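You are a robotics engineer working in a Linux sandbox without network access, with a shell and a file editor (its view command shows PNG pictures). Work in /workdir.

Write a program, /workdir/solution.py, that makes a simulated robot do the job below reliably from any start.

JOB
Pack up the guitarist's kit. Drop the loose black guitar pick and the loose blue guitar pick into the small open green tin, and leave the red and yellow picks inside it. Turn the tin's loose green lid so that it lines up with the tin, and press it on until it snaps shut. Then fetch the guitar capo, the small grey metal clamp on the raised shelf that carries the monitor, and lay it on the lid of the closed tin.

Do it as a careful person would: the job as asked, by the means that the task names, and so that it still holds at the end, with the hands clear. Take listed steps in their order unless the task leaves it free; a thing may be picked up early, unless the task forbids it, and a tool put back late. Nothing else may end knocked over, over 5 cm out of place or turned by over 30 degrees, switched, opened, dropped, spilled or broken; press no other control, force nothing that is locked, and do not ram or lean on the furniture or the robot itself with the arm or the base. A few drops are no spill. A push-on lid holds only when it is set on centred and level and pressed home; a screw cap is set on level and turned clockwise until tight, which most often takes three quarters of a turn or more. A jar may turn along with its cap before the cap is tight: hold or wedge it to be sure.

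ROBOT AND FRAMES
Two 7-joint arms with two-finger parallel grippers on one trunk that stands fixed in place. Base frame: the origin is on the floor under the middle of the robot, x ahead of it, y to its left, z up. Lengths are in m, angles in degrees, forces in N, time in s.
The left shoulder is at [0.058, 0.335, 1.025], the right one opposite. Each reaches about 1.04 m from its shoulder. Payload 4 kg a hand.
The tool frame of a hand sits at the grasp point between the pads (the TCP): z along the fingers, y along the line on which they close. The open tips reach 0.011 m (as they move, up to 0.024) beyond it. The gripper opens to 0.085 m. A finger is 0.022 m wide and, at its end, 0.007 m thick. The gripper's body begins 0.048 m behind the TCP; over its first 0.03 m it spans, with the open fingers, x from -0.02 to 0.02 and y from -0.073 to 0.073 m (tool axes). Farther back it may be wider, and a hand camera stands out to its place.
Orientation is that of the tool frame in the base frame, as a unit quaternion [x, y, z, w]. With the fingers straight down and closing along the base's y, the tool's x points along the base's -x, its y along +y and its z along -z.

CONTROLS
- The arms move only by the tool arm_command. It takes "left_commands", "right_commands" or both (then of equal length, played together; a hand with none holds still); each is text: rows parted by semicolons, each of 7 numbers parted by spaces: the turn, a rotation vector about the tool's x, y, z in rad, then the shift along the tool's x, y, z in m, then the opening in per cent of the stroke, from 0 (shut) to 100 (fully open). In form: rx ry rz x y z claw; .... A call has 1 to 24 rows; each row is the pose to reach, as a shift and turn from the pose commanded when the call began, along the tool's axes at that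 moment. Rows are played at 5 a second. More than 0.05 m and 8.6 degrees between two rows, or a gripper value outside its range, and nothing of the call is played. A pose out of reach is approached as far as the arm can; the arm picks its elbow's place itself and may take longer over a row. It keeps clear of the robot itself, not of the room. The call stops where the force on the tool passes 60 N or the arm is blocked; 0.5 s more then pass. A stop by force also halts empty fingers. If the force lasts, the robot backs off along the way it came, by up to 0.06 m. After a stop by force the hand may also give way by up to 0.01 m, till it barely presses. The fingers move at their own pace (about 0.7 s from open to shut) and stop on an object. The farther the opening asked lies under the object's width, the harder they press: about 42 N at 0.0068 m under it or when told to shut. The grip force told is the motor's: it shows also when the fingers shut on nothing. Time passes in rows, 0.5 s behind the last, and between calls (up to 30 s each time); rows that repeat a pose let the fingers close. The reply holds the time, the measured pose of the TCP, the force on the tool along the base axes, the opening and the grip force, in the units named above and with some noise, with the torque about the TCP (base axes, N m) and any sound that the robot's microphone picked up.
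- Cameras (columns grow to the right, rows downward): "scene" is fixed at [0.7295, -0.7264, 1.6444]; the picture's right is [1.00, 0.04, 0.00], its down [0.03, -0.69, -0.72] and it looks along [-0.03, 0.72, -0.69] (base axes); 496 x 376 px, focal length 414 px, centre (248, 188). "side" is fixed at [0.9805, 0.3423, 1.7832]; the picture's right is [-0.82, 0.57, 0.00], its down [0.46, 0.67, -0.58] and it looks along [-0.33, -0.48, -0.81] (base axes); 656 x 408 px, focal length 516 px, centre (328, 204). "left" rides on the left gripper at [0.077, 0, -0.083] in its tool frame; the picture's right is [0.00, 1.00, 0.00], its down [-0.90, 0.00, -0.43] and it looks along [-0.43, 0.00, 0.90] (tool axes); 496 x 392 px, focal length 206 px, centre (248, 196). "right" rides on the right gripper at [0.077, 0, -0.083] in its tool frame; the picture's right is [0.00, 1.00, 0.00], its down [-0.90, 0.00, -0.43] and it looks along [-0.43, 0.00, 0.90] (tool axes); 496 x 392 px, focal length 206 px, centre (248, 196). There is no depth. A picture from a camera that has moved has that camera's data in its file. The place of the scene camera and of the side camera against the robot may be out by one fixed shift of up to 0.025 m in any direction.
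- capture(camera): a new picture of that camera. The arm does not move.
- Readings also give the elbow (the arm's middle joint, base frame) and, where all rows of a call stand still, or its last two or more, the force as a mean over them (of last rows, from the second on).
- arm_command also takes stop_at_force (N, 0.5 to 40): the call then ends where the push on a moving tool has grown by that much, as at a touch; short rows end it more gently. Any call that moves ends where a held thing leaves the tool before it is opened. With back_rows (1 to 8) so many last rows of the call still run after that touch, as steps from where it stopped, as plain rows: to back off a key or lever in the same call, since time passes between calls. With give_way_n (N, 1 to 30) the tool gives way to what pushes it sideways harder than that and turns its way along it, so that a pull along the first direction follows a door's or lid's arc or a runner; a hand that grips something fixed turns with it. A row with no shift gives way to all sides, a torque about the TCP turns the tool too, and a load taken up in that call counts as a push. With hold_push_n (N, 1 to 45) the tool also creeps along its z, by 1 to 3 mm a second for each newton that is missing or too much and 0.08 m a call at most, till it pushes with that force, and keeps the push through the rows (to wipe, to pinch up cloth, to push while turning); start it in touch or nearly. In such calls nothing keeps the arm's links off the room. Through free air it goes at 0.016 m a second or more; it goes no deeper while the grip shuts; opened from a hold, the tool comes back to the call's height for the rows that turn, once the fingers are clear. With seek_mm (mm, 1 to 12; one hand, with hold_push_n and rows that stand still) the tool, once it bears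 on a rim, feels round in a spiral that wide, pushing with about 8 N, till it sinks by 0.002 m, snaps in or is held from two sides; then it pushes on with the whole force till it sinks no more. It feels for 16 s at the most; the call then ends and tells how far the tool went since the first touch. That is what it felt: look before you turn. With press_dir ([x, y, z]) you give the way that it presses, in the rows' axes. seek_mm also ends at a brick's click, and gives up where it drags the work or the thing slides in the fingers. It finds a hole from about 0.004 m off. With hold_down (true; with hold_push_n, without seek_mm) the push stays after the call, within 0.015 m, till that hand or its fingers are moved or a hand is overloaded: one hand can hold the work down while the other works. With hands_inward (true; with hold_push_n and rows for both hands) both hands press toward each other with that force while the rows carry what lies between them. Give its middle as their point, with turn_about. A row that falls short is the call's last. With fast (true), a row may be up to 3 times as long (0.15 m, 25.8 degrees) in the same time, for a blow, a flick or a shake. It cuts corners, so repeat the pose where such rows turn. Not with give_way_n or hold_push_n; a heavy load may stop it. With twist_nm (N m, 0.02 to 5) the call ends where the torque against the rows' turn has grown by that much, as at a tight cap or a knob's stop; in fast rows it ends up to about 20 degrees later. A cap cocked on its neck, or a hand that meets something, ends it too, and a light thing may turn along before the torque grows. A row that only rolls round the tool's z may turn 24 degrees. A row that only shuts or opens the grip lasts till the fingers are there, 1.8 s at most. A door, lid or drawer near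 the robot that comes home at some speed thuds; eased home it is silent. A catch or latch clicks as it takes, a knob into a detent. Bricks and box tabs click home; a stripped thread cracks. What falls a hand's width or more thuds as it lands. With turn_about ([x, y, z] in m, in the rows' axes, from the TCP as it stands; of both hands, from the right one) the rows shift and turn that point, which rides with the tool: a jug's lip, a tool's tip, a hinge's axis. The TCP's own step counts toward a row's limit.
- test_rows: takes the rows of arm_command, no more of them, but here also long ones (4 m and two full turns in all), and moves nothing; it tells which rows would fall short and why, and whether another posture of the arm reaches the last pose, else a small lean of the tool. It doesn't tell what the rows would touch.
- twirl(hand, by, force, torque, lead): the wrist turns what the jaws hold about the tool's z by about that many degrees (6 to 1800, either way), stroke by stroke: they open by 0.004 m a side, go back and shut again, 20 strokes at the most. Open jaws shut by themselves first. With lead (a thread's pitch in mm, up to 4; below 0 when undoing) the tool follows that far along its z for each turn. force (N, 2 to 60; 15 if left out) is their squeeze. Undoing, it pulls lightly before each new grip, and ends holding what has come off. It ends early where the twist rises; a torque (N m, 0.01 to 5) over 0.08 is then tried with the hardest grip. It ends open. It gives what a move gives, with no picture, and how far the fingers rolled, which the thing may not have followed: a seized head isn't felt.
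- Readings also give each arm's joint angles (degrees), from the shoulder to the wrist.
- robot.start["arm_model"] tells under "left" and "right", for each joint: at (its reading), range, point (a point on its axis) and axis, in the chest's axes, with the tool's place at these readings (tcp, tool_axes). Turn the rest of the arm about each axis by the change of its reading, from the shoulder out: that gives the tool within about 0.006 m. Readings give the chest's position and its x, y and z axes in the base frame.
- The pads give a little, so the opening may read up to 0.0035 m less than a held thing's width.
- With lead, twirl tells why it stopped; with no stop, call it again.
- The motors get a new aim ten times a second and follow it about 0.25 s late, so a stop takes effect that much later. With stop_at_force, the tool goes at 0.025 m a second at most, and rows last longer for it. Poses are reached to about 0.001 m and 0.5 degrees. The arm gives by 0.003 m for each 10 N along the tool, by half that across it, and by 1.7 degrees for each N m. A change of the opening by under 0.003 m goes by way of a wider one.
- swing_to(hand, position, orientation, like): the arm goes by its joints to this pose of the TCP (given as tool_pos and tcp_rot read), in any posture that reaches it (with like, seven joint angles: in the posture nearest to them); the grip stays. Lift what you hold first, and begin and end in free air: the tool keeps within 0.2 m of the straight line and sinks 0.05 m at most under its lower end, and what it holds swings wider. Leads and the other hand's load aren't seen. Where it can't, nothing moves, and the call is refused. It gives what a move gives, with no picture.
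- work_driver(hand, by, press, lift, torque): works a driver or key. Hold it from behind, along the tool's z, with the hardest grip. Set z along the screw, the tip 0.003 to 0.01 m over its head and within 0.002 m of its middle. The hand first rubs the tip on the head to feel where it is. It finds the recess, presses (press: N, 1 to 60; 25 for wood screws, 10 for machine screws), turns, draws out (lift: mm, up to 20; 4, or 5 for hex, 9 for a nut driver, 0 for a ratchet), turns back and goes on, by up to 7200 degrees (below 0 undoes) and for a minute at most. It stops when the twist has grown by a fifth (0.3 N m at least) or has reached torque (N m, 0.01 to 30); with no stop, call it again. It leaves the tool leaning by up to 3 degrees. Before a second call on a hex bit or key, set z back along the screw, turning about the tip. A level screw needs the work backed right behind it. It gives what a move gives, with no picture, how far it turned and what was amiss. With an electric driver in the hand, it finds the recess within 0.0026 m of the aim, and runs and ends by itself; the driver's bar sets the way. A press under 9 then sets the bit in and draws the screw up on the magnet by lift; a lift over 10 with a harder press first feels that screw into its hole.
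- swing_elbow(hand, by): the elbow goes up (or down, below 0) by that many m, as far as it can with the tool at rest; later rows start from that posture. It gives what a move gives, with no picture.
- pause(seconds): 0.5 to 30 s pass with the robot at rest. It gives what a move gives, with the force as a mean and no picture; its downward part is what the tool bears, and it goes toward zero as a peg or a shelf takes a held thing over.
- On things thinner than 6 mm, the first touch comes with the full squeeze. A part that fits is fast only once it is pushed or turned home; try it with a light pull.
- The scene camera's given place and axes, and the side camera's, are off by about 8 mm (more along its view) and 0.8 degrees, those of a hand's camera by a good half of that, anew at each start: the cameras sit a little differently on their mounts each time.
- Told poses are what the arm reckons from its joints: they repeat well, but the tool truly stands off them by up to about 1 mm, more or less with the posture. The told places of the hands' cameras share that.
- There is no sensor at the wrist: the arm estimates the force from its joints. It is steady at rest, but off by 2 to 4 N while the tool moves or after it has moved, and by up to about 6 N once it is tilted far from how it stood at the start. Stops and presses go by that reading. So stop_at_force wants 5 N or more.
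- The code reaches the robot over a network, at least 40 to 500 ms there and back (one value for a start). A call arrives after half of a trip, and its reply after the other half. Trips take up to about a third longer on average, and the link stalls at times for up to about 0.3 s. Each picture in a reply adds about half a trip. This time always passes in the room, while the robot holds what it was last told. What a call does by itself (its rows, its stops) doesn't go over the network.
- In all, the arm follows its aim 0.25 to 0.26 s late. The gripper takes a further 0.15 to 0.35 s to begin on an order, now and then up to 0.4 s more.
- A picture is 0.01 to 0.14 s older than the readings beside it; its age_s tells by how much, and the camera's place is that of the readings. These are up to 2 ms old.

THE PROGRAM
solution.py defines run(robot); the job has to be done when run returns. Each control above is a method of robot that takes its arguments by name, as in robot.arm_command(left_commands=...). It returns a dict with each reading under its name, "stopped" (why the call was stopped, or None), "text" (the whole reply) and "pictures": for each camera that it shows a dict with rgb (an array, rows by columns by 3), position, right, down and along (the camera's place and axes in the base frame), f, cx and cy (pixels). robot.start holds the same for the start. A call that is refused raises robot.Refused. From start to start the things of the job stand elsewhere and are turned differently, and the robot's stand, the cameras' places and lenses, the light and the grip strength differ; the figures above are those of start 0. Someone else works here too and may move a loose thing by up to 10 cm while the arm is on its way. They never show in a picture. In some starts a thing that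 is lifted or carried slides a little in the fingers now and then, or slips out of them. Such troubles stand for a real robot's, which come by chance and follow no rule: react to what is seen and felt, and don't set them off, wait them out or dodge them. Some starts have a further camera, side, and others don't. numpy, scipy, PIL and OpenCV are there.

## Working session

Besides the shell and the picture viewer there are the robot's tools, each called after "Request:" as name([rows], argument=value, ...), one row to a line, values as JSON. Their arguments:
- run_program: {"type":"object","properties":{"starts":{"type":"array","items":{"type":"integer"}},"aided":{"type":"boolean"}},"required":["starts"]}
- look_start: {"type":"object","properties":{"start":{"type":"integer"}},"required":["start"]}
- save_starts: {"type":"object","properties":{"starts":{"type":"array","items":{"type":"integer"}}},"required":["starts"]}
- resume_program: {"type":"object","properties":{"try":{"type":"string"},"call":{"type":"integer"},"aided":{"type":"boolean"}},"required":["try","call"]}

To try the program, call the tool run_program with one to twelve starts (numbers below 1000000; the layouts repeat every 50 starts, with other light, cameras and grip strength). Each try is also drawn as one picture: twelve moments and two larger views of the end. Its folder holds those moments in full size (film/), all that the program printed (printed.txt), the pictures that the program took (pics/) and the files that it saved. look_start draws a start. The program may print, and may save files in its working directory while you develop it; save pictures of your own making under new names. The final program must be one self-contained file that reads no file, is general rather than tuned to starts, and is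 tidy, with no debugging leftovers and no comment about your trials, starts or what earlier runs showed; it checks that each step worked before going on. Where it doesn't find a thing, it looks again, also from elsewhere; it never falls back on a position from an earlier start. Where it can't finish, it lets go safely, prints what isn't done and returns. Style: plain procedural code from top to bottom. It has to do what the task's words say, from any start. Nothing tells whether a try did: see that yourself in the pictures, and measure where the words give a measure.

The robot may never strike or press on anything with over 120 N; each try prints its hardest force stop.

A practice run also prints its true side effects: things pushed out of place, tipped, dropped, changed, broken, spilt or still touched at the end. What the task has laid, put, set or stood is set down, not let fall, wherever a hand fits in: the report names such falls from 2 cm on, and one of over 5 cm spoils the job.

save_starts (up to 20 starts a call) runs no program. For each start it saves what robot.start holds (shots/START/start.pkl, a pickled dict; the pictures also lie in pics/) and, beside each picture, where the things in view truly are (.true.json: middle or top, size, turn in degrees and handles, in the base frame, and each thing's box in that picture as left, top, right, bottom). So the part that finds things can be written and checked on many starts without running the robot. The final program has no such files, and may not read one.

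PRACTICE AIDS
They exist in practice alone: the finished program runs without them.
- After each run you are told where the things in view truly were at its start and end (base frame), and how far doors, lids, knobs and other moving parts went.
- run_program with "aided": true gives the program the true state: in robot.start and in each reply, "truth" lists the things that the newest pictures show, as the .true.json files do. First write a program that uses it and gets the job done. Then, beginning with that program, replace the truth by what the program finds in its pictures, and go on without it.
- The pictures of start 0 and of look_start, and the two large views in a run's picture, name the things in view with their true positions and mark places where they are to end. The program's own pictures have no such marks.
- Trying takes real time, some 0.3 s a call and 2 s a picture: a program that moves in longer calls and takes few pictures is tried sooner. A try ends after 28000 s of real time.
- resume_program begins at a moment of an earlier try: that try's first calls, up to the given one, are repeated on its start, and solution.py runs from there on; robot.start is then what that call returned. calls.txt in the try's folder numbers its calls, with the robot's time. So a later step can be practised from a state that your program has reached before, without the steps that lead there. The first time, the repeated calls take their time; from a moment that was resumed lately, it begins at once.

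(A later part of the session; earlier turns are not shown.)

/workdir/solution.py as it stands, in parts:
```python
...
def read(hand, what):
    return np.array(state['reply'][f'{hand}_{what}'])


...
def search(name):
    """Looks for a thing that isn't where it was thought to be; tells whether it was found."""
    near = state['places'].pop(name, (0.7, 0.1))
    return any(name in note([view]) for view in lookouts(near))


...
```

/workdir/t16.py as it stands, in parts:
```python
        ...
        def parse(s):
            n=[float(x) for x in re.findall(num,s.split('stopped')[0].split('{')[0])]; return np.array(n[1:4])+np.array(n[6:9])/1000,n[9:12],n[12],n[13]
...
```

View /workdir/v/r1327.png

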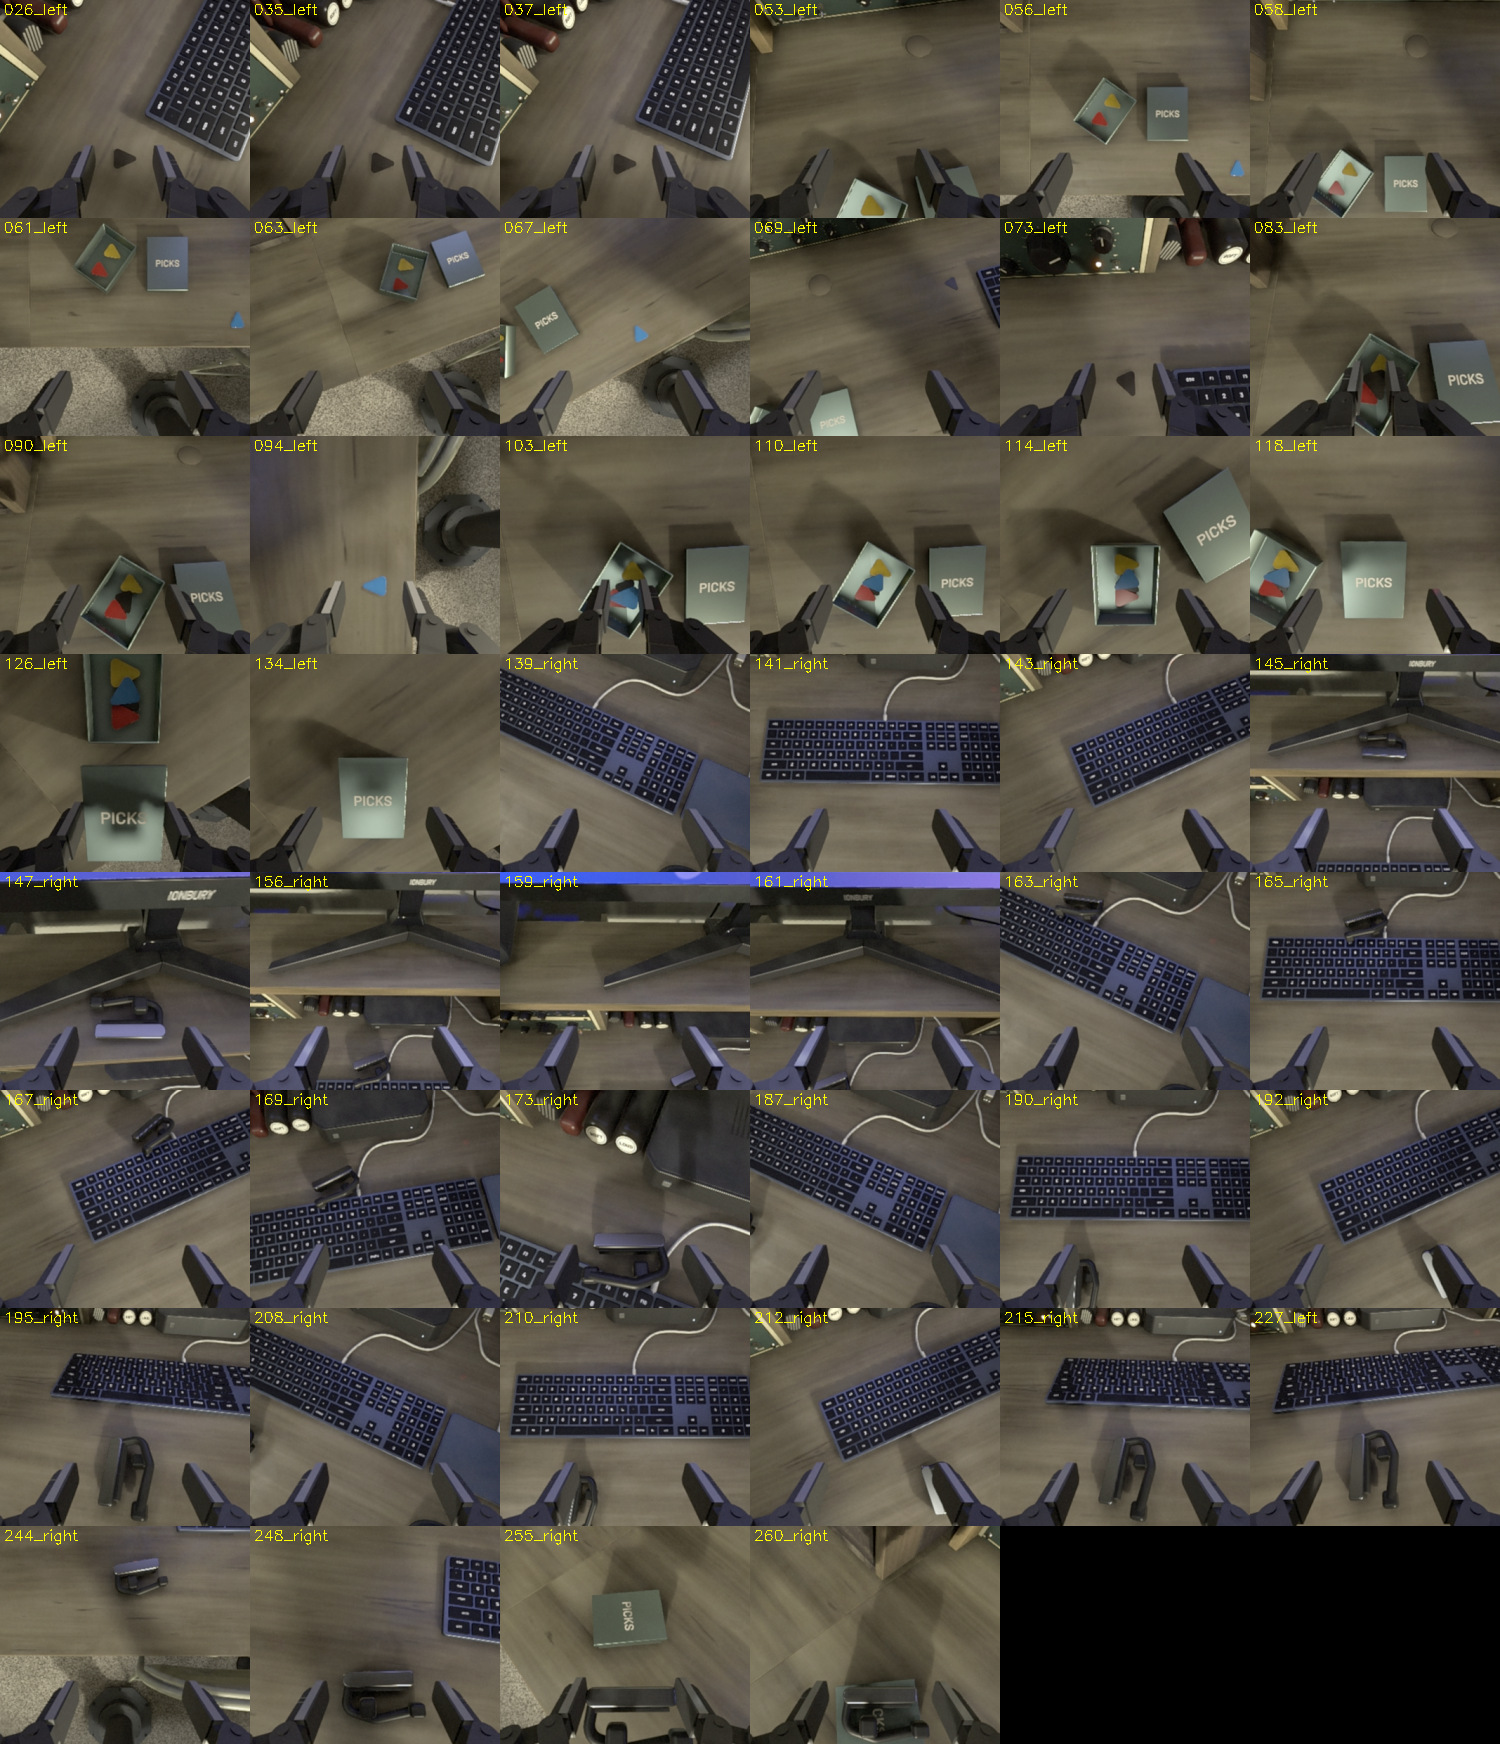

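View /workdir/v/r1323.png

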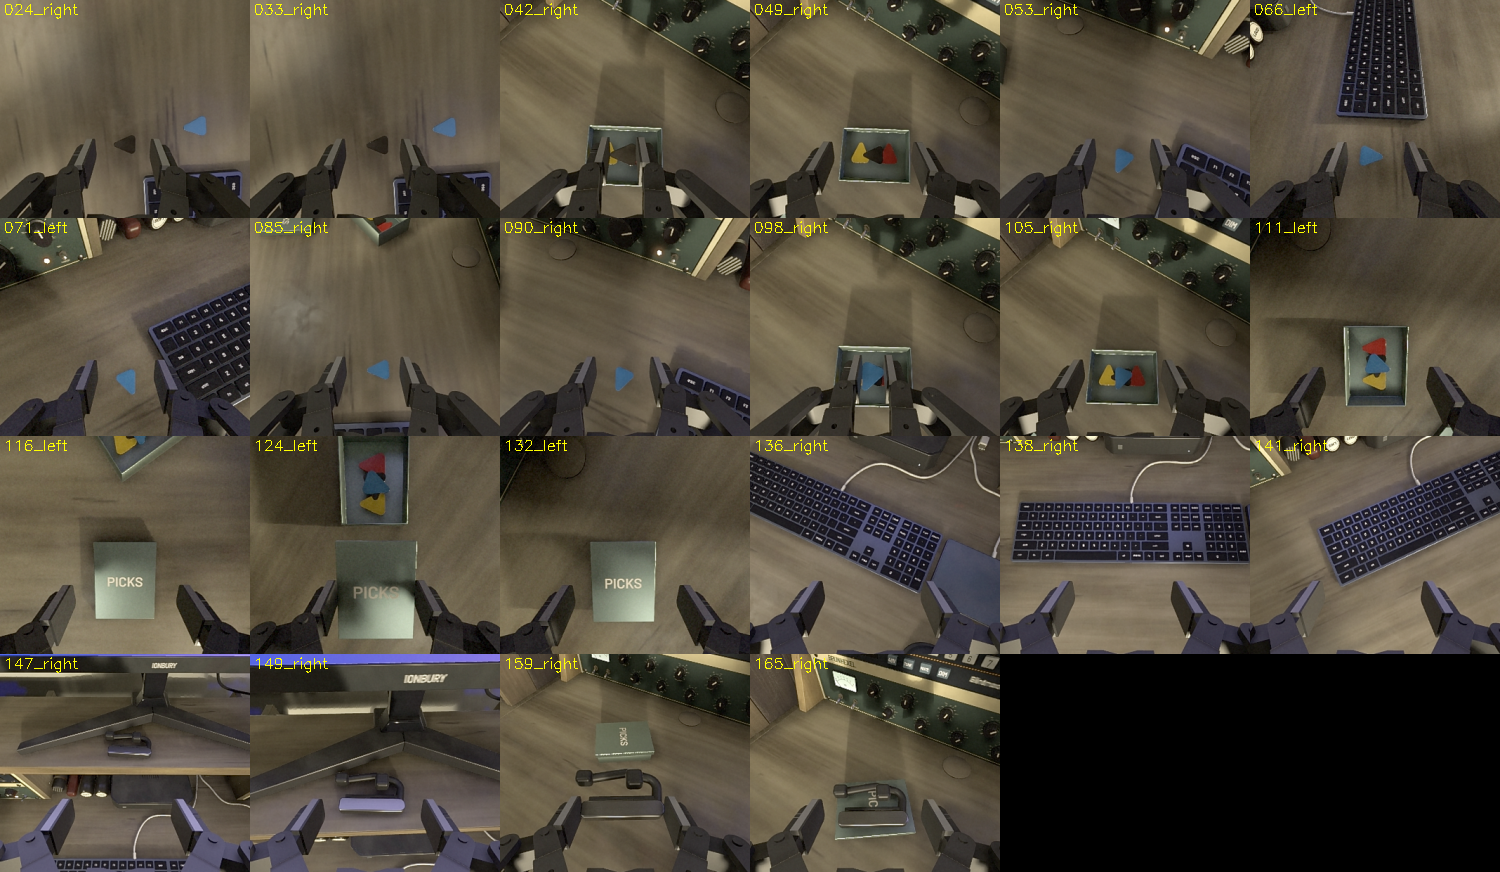

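```bash
cd /workdir && python3 - <<'EOF'
import ast,re
src=open('solution.py').read(); t=ast.parse(src)
names=[n.name for n in t.body if isinstance(n,ast.FunctionDef)]
for n in t.body:
    if isinstance(n,ast.Assign):
        names+=[x.id for tg in n.targets for x in ast.walk(tg) if isinstance(x,ast.Name)]
print('unused:',[n for n in names if len(re.findall(r'\b'+n+r'\b',src))<2])
print('imports:',[l for l in src.split('\n') if l.startswith(('import','from'))])
print('prints:',[l.strip() for l in src.split('\n') if 'print(' in l])
print('suspect words:',[l.strip() for l in src.split('\n') if re.search(r'trial|start \d|run \d|earlier run|TODO|pickle|sleep',l)])
EOF
sed -n '1,/^def patches/p' seeing.py
```

```text
unused: ['run']
imports: ['import contextlib', 'import functools', 'import itertools', 'import cv2', 'import numpy as np', 'from scipy.spatial.transform import Rotation']
prints: ["print('The robot refused a call:', refusal)", "print('Not done: ' + ', '.join(todo) if todo else 'Done.')"]
suspect words: []


# ---------------------------------------------------------------- pictures

def make_view(picture, tool, gap):
    """A picture as brightness, greenness and blueness, with its camera in the frame of the tool."""
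    red, green, blue = np.log(picture['rgb'].astype(np.float32) + 8).transpose(2, 0, 1)
    axes = np.column_stack([picture['right'], picture['down'], picture['along']])
    return {'image': np.dstack([(red + green + blue) / 3, green - red, blue - green]), 'hidden': 0, 'smooth': {},
            'f': picture['f'], 'centre': np.array([picture['cx'], picture['cy']]) - 0.5, 'tool': tool, 'gap': gap,
            'eye': tool[1].T @ (np.array(picture['position']) - tool[0]), 'axes': tool[1].T @ axes}


def project(view, points):
    """Pixels of points given in the tool frame."""
    rel = (points - view['eye']) @ view['axes']
    return view['centre'] + view['f'] * rel[..., :2] / np.maximum(rel[..., 2:], 0.001)


def to_pixels(view, points, places):
    """Pixels of a thing's points (along it, to its left and maybe up) for each of several places."""
    x, y, z, heading = (column.reshape(-1, *[1] * (points.ndim - 1)) for column in np.transpose(places))
    cos, sin = np.cos(np.radians(heading)), np.sin(np.radians(heading))
    along, left, up = points[..., 0], points[..., 1], points[..., 2:].sum(axis=-1)
    world = np.stack([x + cos * along - sin * left, y + sin * along + cos * left, z + up], axis=-1)
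    return project(view, (world - view['tool'][0]) @ view['tool'][1])


def sample(view, pixels, blur):
    """The smoothed picture at these pixels; NaN where it shows nothing."""
    if blur not in view['smooth']:
        view['smooth'][blur] = cv2.GaussianBlur(view['image'], (0, 0), blur) + view['hidden']
    flat = np.clip(pixels, -9, 9999).reshape(len(pixels), -1, 2).astype(np.float32)
    values = cv2.remap(view['smooth'][blur], flat, None, cv2.INTER_LINEAR, borderValue=(np.nan,) * 3)
    return values.reshape(*pixels.shape[:-1], 3)


def hide(view, pixels):
    """Leaves the area spanned by these pixels out of a view."""
    hull = cv2.convexHull(np.round(pixels).astype(np.int32).reshape(-1, 2))
    covered = cv2.dilate(cv2.fillConvexPoly(np.zeros(view['image'].shape[:2], np.uint8), hull, 1), np.ones((5, 5)))
    view.update(hidden=view['hidden'] + np.where(covered, np.nan, 0).astype(np.float32)[..., None], smooth={})


def hide_gripper(view):
    tip, half = tip_length(view['gap']), view['gap'] / 2
    pad = [(x, half + out, tip - back) for x in (-0.011, 0.011)
           for out, back in ((0, 0), (0.008, 0), (0.015, 0.009), (0, 0.038), (0.02, 0.038))]
    links = [(x, y, z) for x in (-0.014, 0.02)
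             for y, z in ((half + 0.002, tip - 0.036), (half + 0.031, tip - 0.038), (0.074, -0.07), (0.005, -0.09))]
    body = [(x, y, z) for x, z in ((0.02, -0.055), (0.04, -0.08)) for y in (0, 0.04)]
    for part in (pad, links, body):
        for side in (-1, 1):
            hide(view, project(view, np.array(part) * [1, side, 1]))


def pieces(corners, length):
    """Cuts the line through these corners into pieces of about this length."""
    cuts = [np.linspace(a, b, 1 + max(1, round(np.linalg.norm(b - a) / length))) for a, b in zip(corners, corners[1:])]
    return np.concatenate([np.stack([cut[:-1], cut[1:]], axis=1) for cut in cuts])


def edge_steps(view, ends, blur):
    """Colour on the left minus colour on the right of line pieces, given by their ends in pixels."""
    along = ends[..., 1:, :] - ends[..., :1, :]
    left = along[..., ::-1] * [1, -1] / (np.linalg.norm(along, axis=-1, keepdims=True) + 1e-9) * max(1, blur)
    line = ends[..., :1, :] + along * np.linspace(0.1, 0.9, 5)[:, None]
    return (sample(view, line + left, blur) - sample(view, line - left, blur)).mean(axis=-2)


def any_contrast(steps):
    return np.linalg.norm(steps * [10, 20, 10], axis=-1)


def green_contrast(steps):
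    return np.maximum(steps[..., 1], 0) * 30


def box_contrast(steps):
    """Mostly green against the ground; where the metal mirrors the desk, any edge has to do."""
    return green_contrast(steps) + any_contrast(steps) / 3


def edge_score(strengths):
    return np.nan_to_num(np.log1p(strengths ** 2), nan=0.7).mean(axis=-1)


def best_fit(score, middle, spans, steps):
    """The numbers that score best: a grid on the blurred picture, then ever finer ones on the sharp picture."""
    steps = np.array(steps, float)
    counts = np.round(np.array(spans) / steps)
    for blur in (1.6, 0.8, 0.8, 0.8, 0.8, 0.8):
        lines = [mid + step * np.arange(-count, count + 1) for mid, step, count in zip(middle, steps, counts)]
        grid = np.stack(np.meshgrid(*lines), axis=-1).reshape(-1, len(lines))
        scores = np.concatenate([score(grid[first:first + 2000], blur) for first in range(0, len(grid), 2000)])
        middle, steps, counts = grid[scores.argmax()], steps * 0.5, np.minimum(counts, 2)
    return middle


def pad_edges(gap):
    """The visible edges of the finger pads, in the tool frame."""
    edges = (((10.4, 7, 0.8), (10.4, 1.5, 0.8), 3), ((8, 0, 0.8), (-8, 0, 0.8), 8), ((-10.4, 0, 4), (-10.4, 0, 34), 8),
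             ((10.4, 7.7, 3), (10.4, 7.7, 34), 11), ((10.4, 2.2, 3), (10.4, 2.2, 34), 11))
    millimetres = np.concatenate([pieces(np.array([a, b]), length) for a, b, length in edges])
    one = millimetres * [0.001, 0.001, -0.001] + [0, gap / 2, tip_length(gap)]
    return np.concatenate([one, one * [1, -1, 1]])


def fit_mount(views):
    """Shift and roll of a hand's camera on its mount, from where the finger pads appear."""
    def score(mounts, blur):
        total = 0
        for view in views:
            pixels = project(view, pad_edges(view['gap']) - mounts[:, None, None, :3]) - view['centre']
            pixels += np.radians(mounts[:, 3, None, None, None]) * pixels[..., ::-1] * [1, -1]
            total += edge_score(np.linalg.norm(8 * edge_steps(view, view['centre'] + pixels, blur), axis=-1))
        return total
    rough = best_fit(score, np.zeros(4), (0.016, 0.016, 0.018, 0), (0.0012, 0.0012, 0.002, 1))
    return best_fit(score, rough, (0.002, 0.002, 0.003, 1.6), (0.001, 0.001, 0.0015, 0.8))


def fit_cast(views):
    """The colour cast of a hand's camera, from the wood of the desk."""
    colours = np.concatenate([from_above(view, DESK, ((0.52, 0.9), (-0.05, 0.32)))[1] for view in views])
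    return np.float32([0, *(np.nanmedian(colours[..., 1:], axis=(0, 1)) - WOOD)])


def corrected(view, mount, cast):
    """The view as a camera without these faults would give it, with the gripper left out."""
    turn = Rotation.from_rotvec([0, 0, np.radians(mount[3])]).as_matrix()
    view = dict(view, eye=view['eye'] + mount[:3], axes=view['axes'] @ turn, image=view['image'] - cast)
    hide_gripper(view)
    return view


# ---------------------------------------------------------------- finding things

def rectangle(size):
    return pieces(np.array([(1, 1), (-1, 1), (-1, -1), (1, -1), (1, 1)]) * size[:2] / 2, 0.008)


def pick_outline():
    arcs = (((0.0096, 0), 0.0031, (-66, 0, 66)),
            ((-0.0088, 0.0072), 0.0039, (66, 123, 180)),
            ((-0.0088, -0.0072), 0.0039, (180, 237, 294)))
    corners = [middle + 1.06 * radius * unit(angle)[:2] for middle, radius, angles in arcs for angle in angles]
    return pieces(np.array(corners + corners[:1]), 0.006)


def capo_outline(upright):
    """Edges of the capo's bar, frame and blocks. Overturned, it shows its whole frame and lies aslant on a block."""
    lines = [([(-7, 33), (-7, -31), (-3, -35.5), (3, -35.5), (7, -31), (7, 33), (5, 35.5), (-5, 35.5), (-7, 33)],
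              0 if upright else -16)]
    if upright:
        lines += [([(9, -36.5), (22, -36.5), (31, -32), (36, -23)], -6), ([(12, -28), (24, -27)], -6),
                  ([(37, 28), (41, 0)], -6), ([(27, 28), (31, 0)], -6),
                  ([(25, 29), (39, 29), (39, 44), (25, 44), (25, 29)], 2),
                  ([(20, -18), (36, -18), (36, -2), (20, -2), (20, -18)], 7)]
    else:
        lines += [([(9, -36.5), (22, -36.5), (31, -32), (36, -23), (41, 0), (36, 28)], -8),
                  ([(12, -28), (22, -28), (27, -22), (31, 0), (27, 28)], -8), ([(23, 29), (23, 44), (35, 44)], -8)]
    edges = np.concatenate([pieces(np.array([(*corner, up) for corner in corners]) / 1000, 0.012)
                            for corners, up in lines])
    if not upright:
        aslant = Rotation.from_euler('y', 21, degrees=True).as_matrix()
        edges = (edges + [0, 0, BAR[2]]) * [1, -1, -1] @ aslant + 0.003 * UP
    return edges - [CAPO_MIDDLE, 0, 0]


def silhouette(view, outline, height, places):
    """An upright thing's outline in pixels: its top edge, or its foot where a wall shows."""
    top, foot = to_pixels(view, outline, places), to_pixels(view, outline, places - np.array([0, 0, height, 0]))
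    along, down = top[..., 1, :] - top[..., 0, :], foot[..., 0, :] - top[..., 0, :]
    return np.where((along[..., 0] * down[..., 1] > along[..., 1] * down[..., 0])[..., None, None], foot, top)


def fit_outline(view, outline, height, contrast, guess, spans, steps):
    """The place near the guess where the outline lies best on edges, and the colour steps along it."""
    def steps_at(places, blur):
        return edge_steps(view, silhouette(view, outline, height, places), blur)
    place = best_fit(lambda places, blur: edge_score(contrast(steps_at(places, blur))), guess, spans, steps)
    return place, steps_at(place[None], 1.6)[0]


def from_above(view, z, area):
    """The view on a level plane: grid points (x, y) over the area and their colours."""
    points = np.stack(np.meshgrid(np.arange(*area[0], CELL), np.arange(*area[1], CELL), indexing='ij'), axis=-1)
    return points, sample(view, to_pixels(view, points, [[0, 0, z, 0]])[0], 0.8)


def blurred(values, reach):
    """Local mean of a map over what is known of it."""
    weight = cv2.GaussianBlur(np.isfinite(values).astype(np.float32), (0, 0), reach / CELL)
    return cv2.GaussianBlur(np.nan_to_num(values).astype(np.float32), (0, 0), reach / CELL) / np.maximum(weight, 0.2)


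def peaks(points, strength, least, spacing, count):
    """What a grid holds at the highest local maxima of a map."""
    strength = np.nan_to_num(strength).astype(np.float32)
    top = (strength >= cv2.dilate(strength, np.ones((round(2 * spacing / CELL) + 1,) * 2))) & (strength > least)
    return points[top][np.argsort(-strength[top])[:count]]


def patches(points, mask, least, most=1):
```

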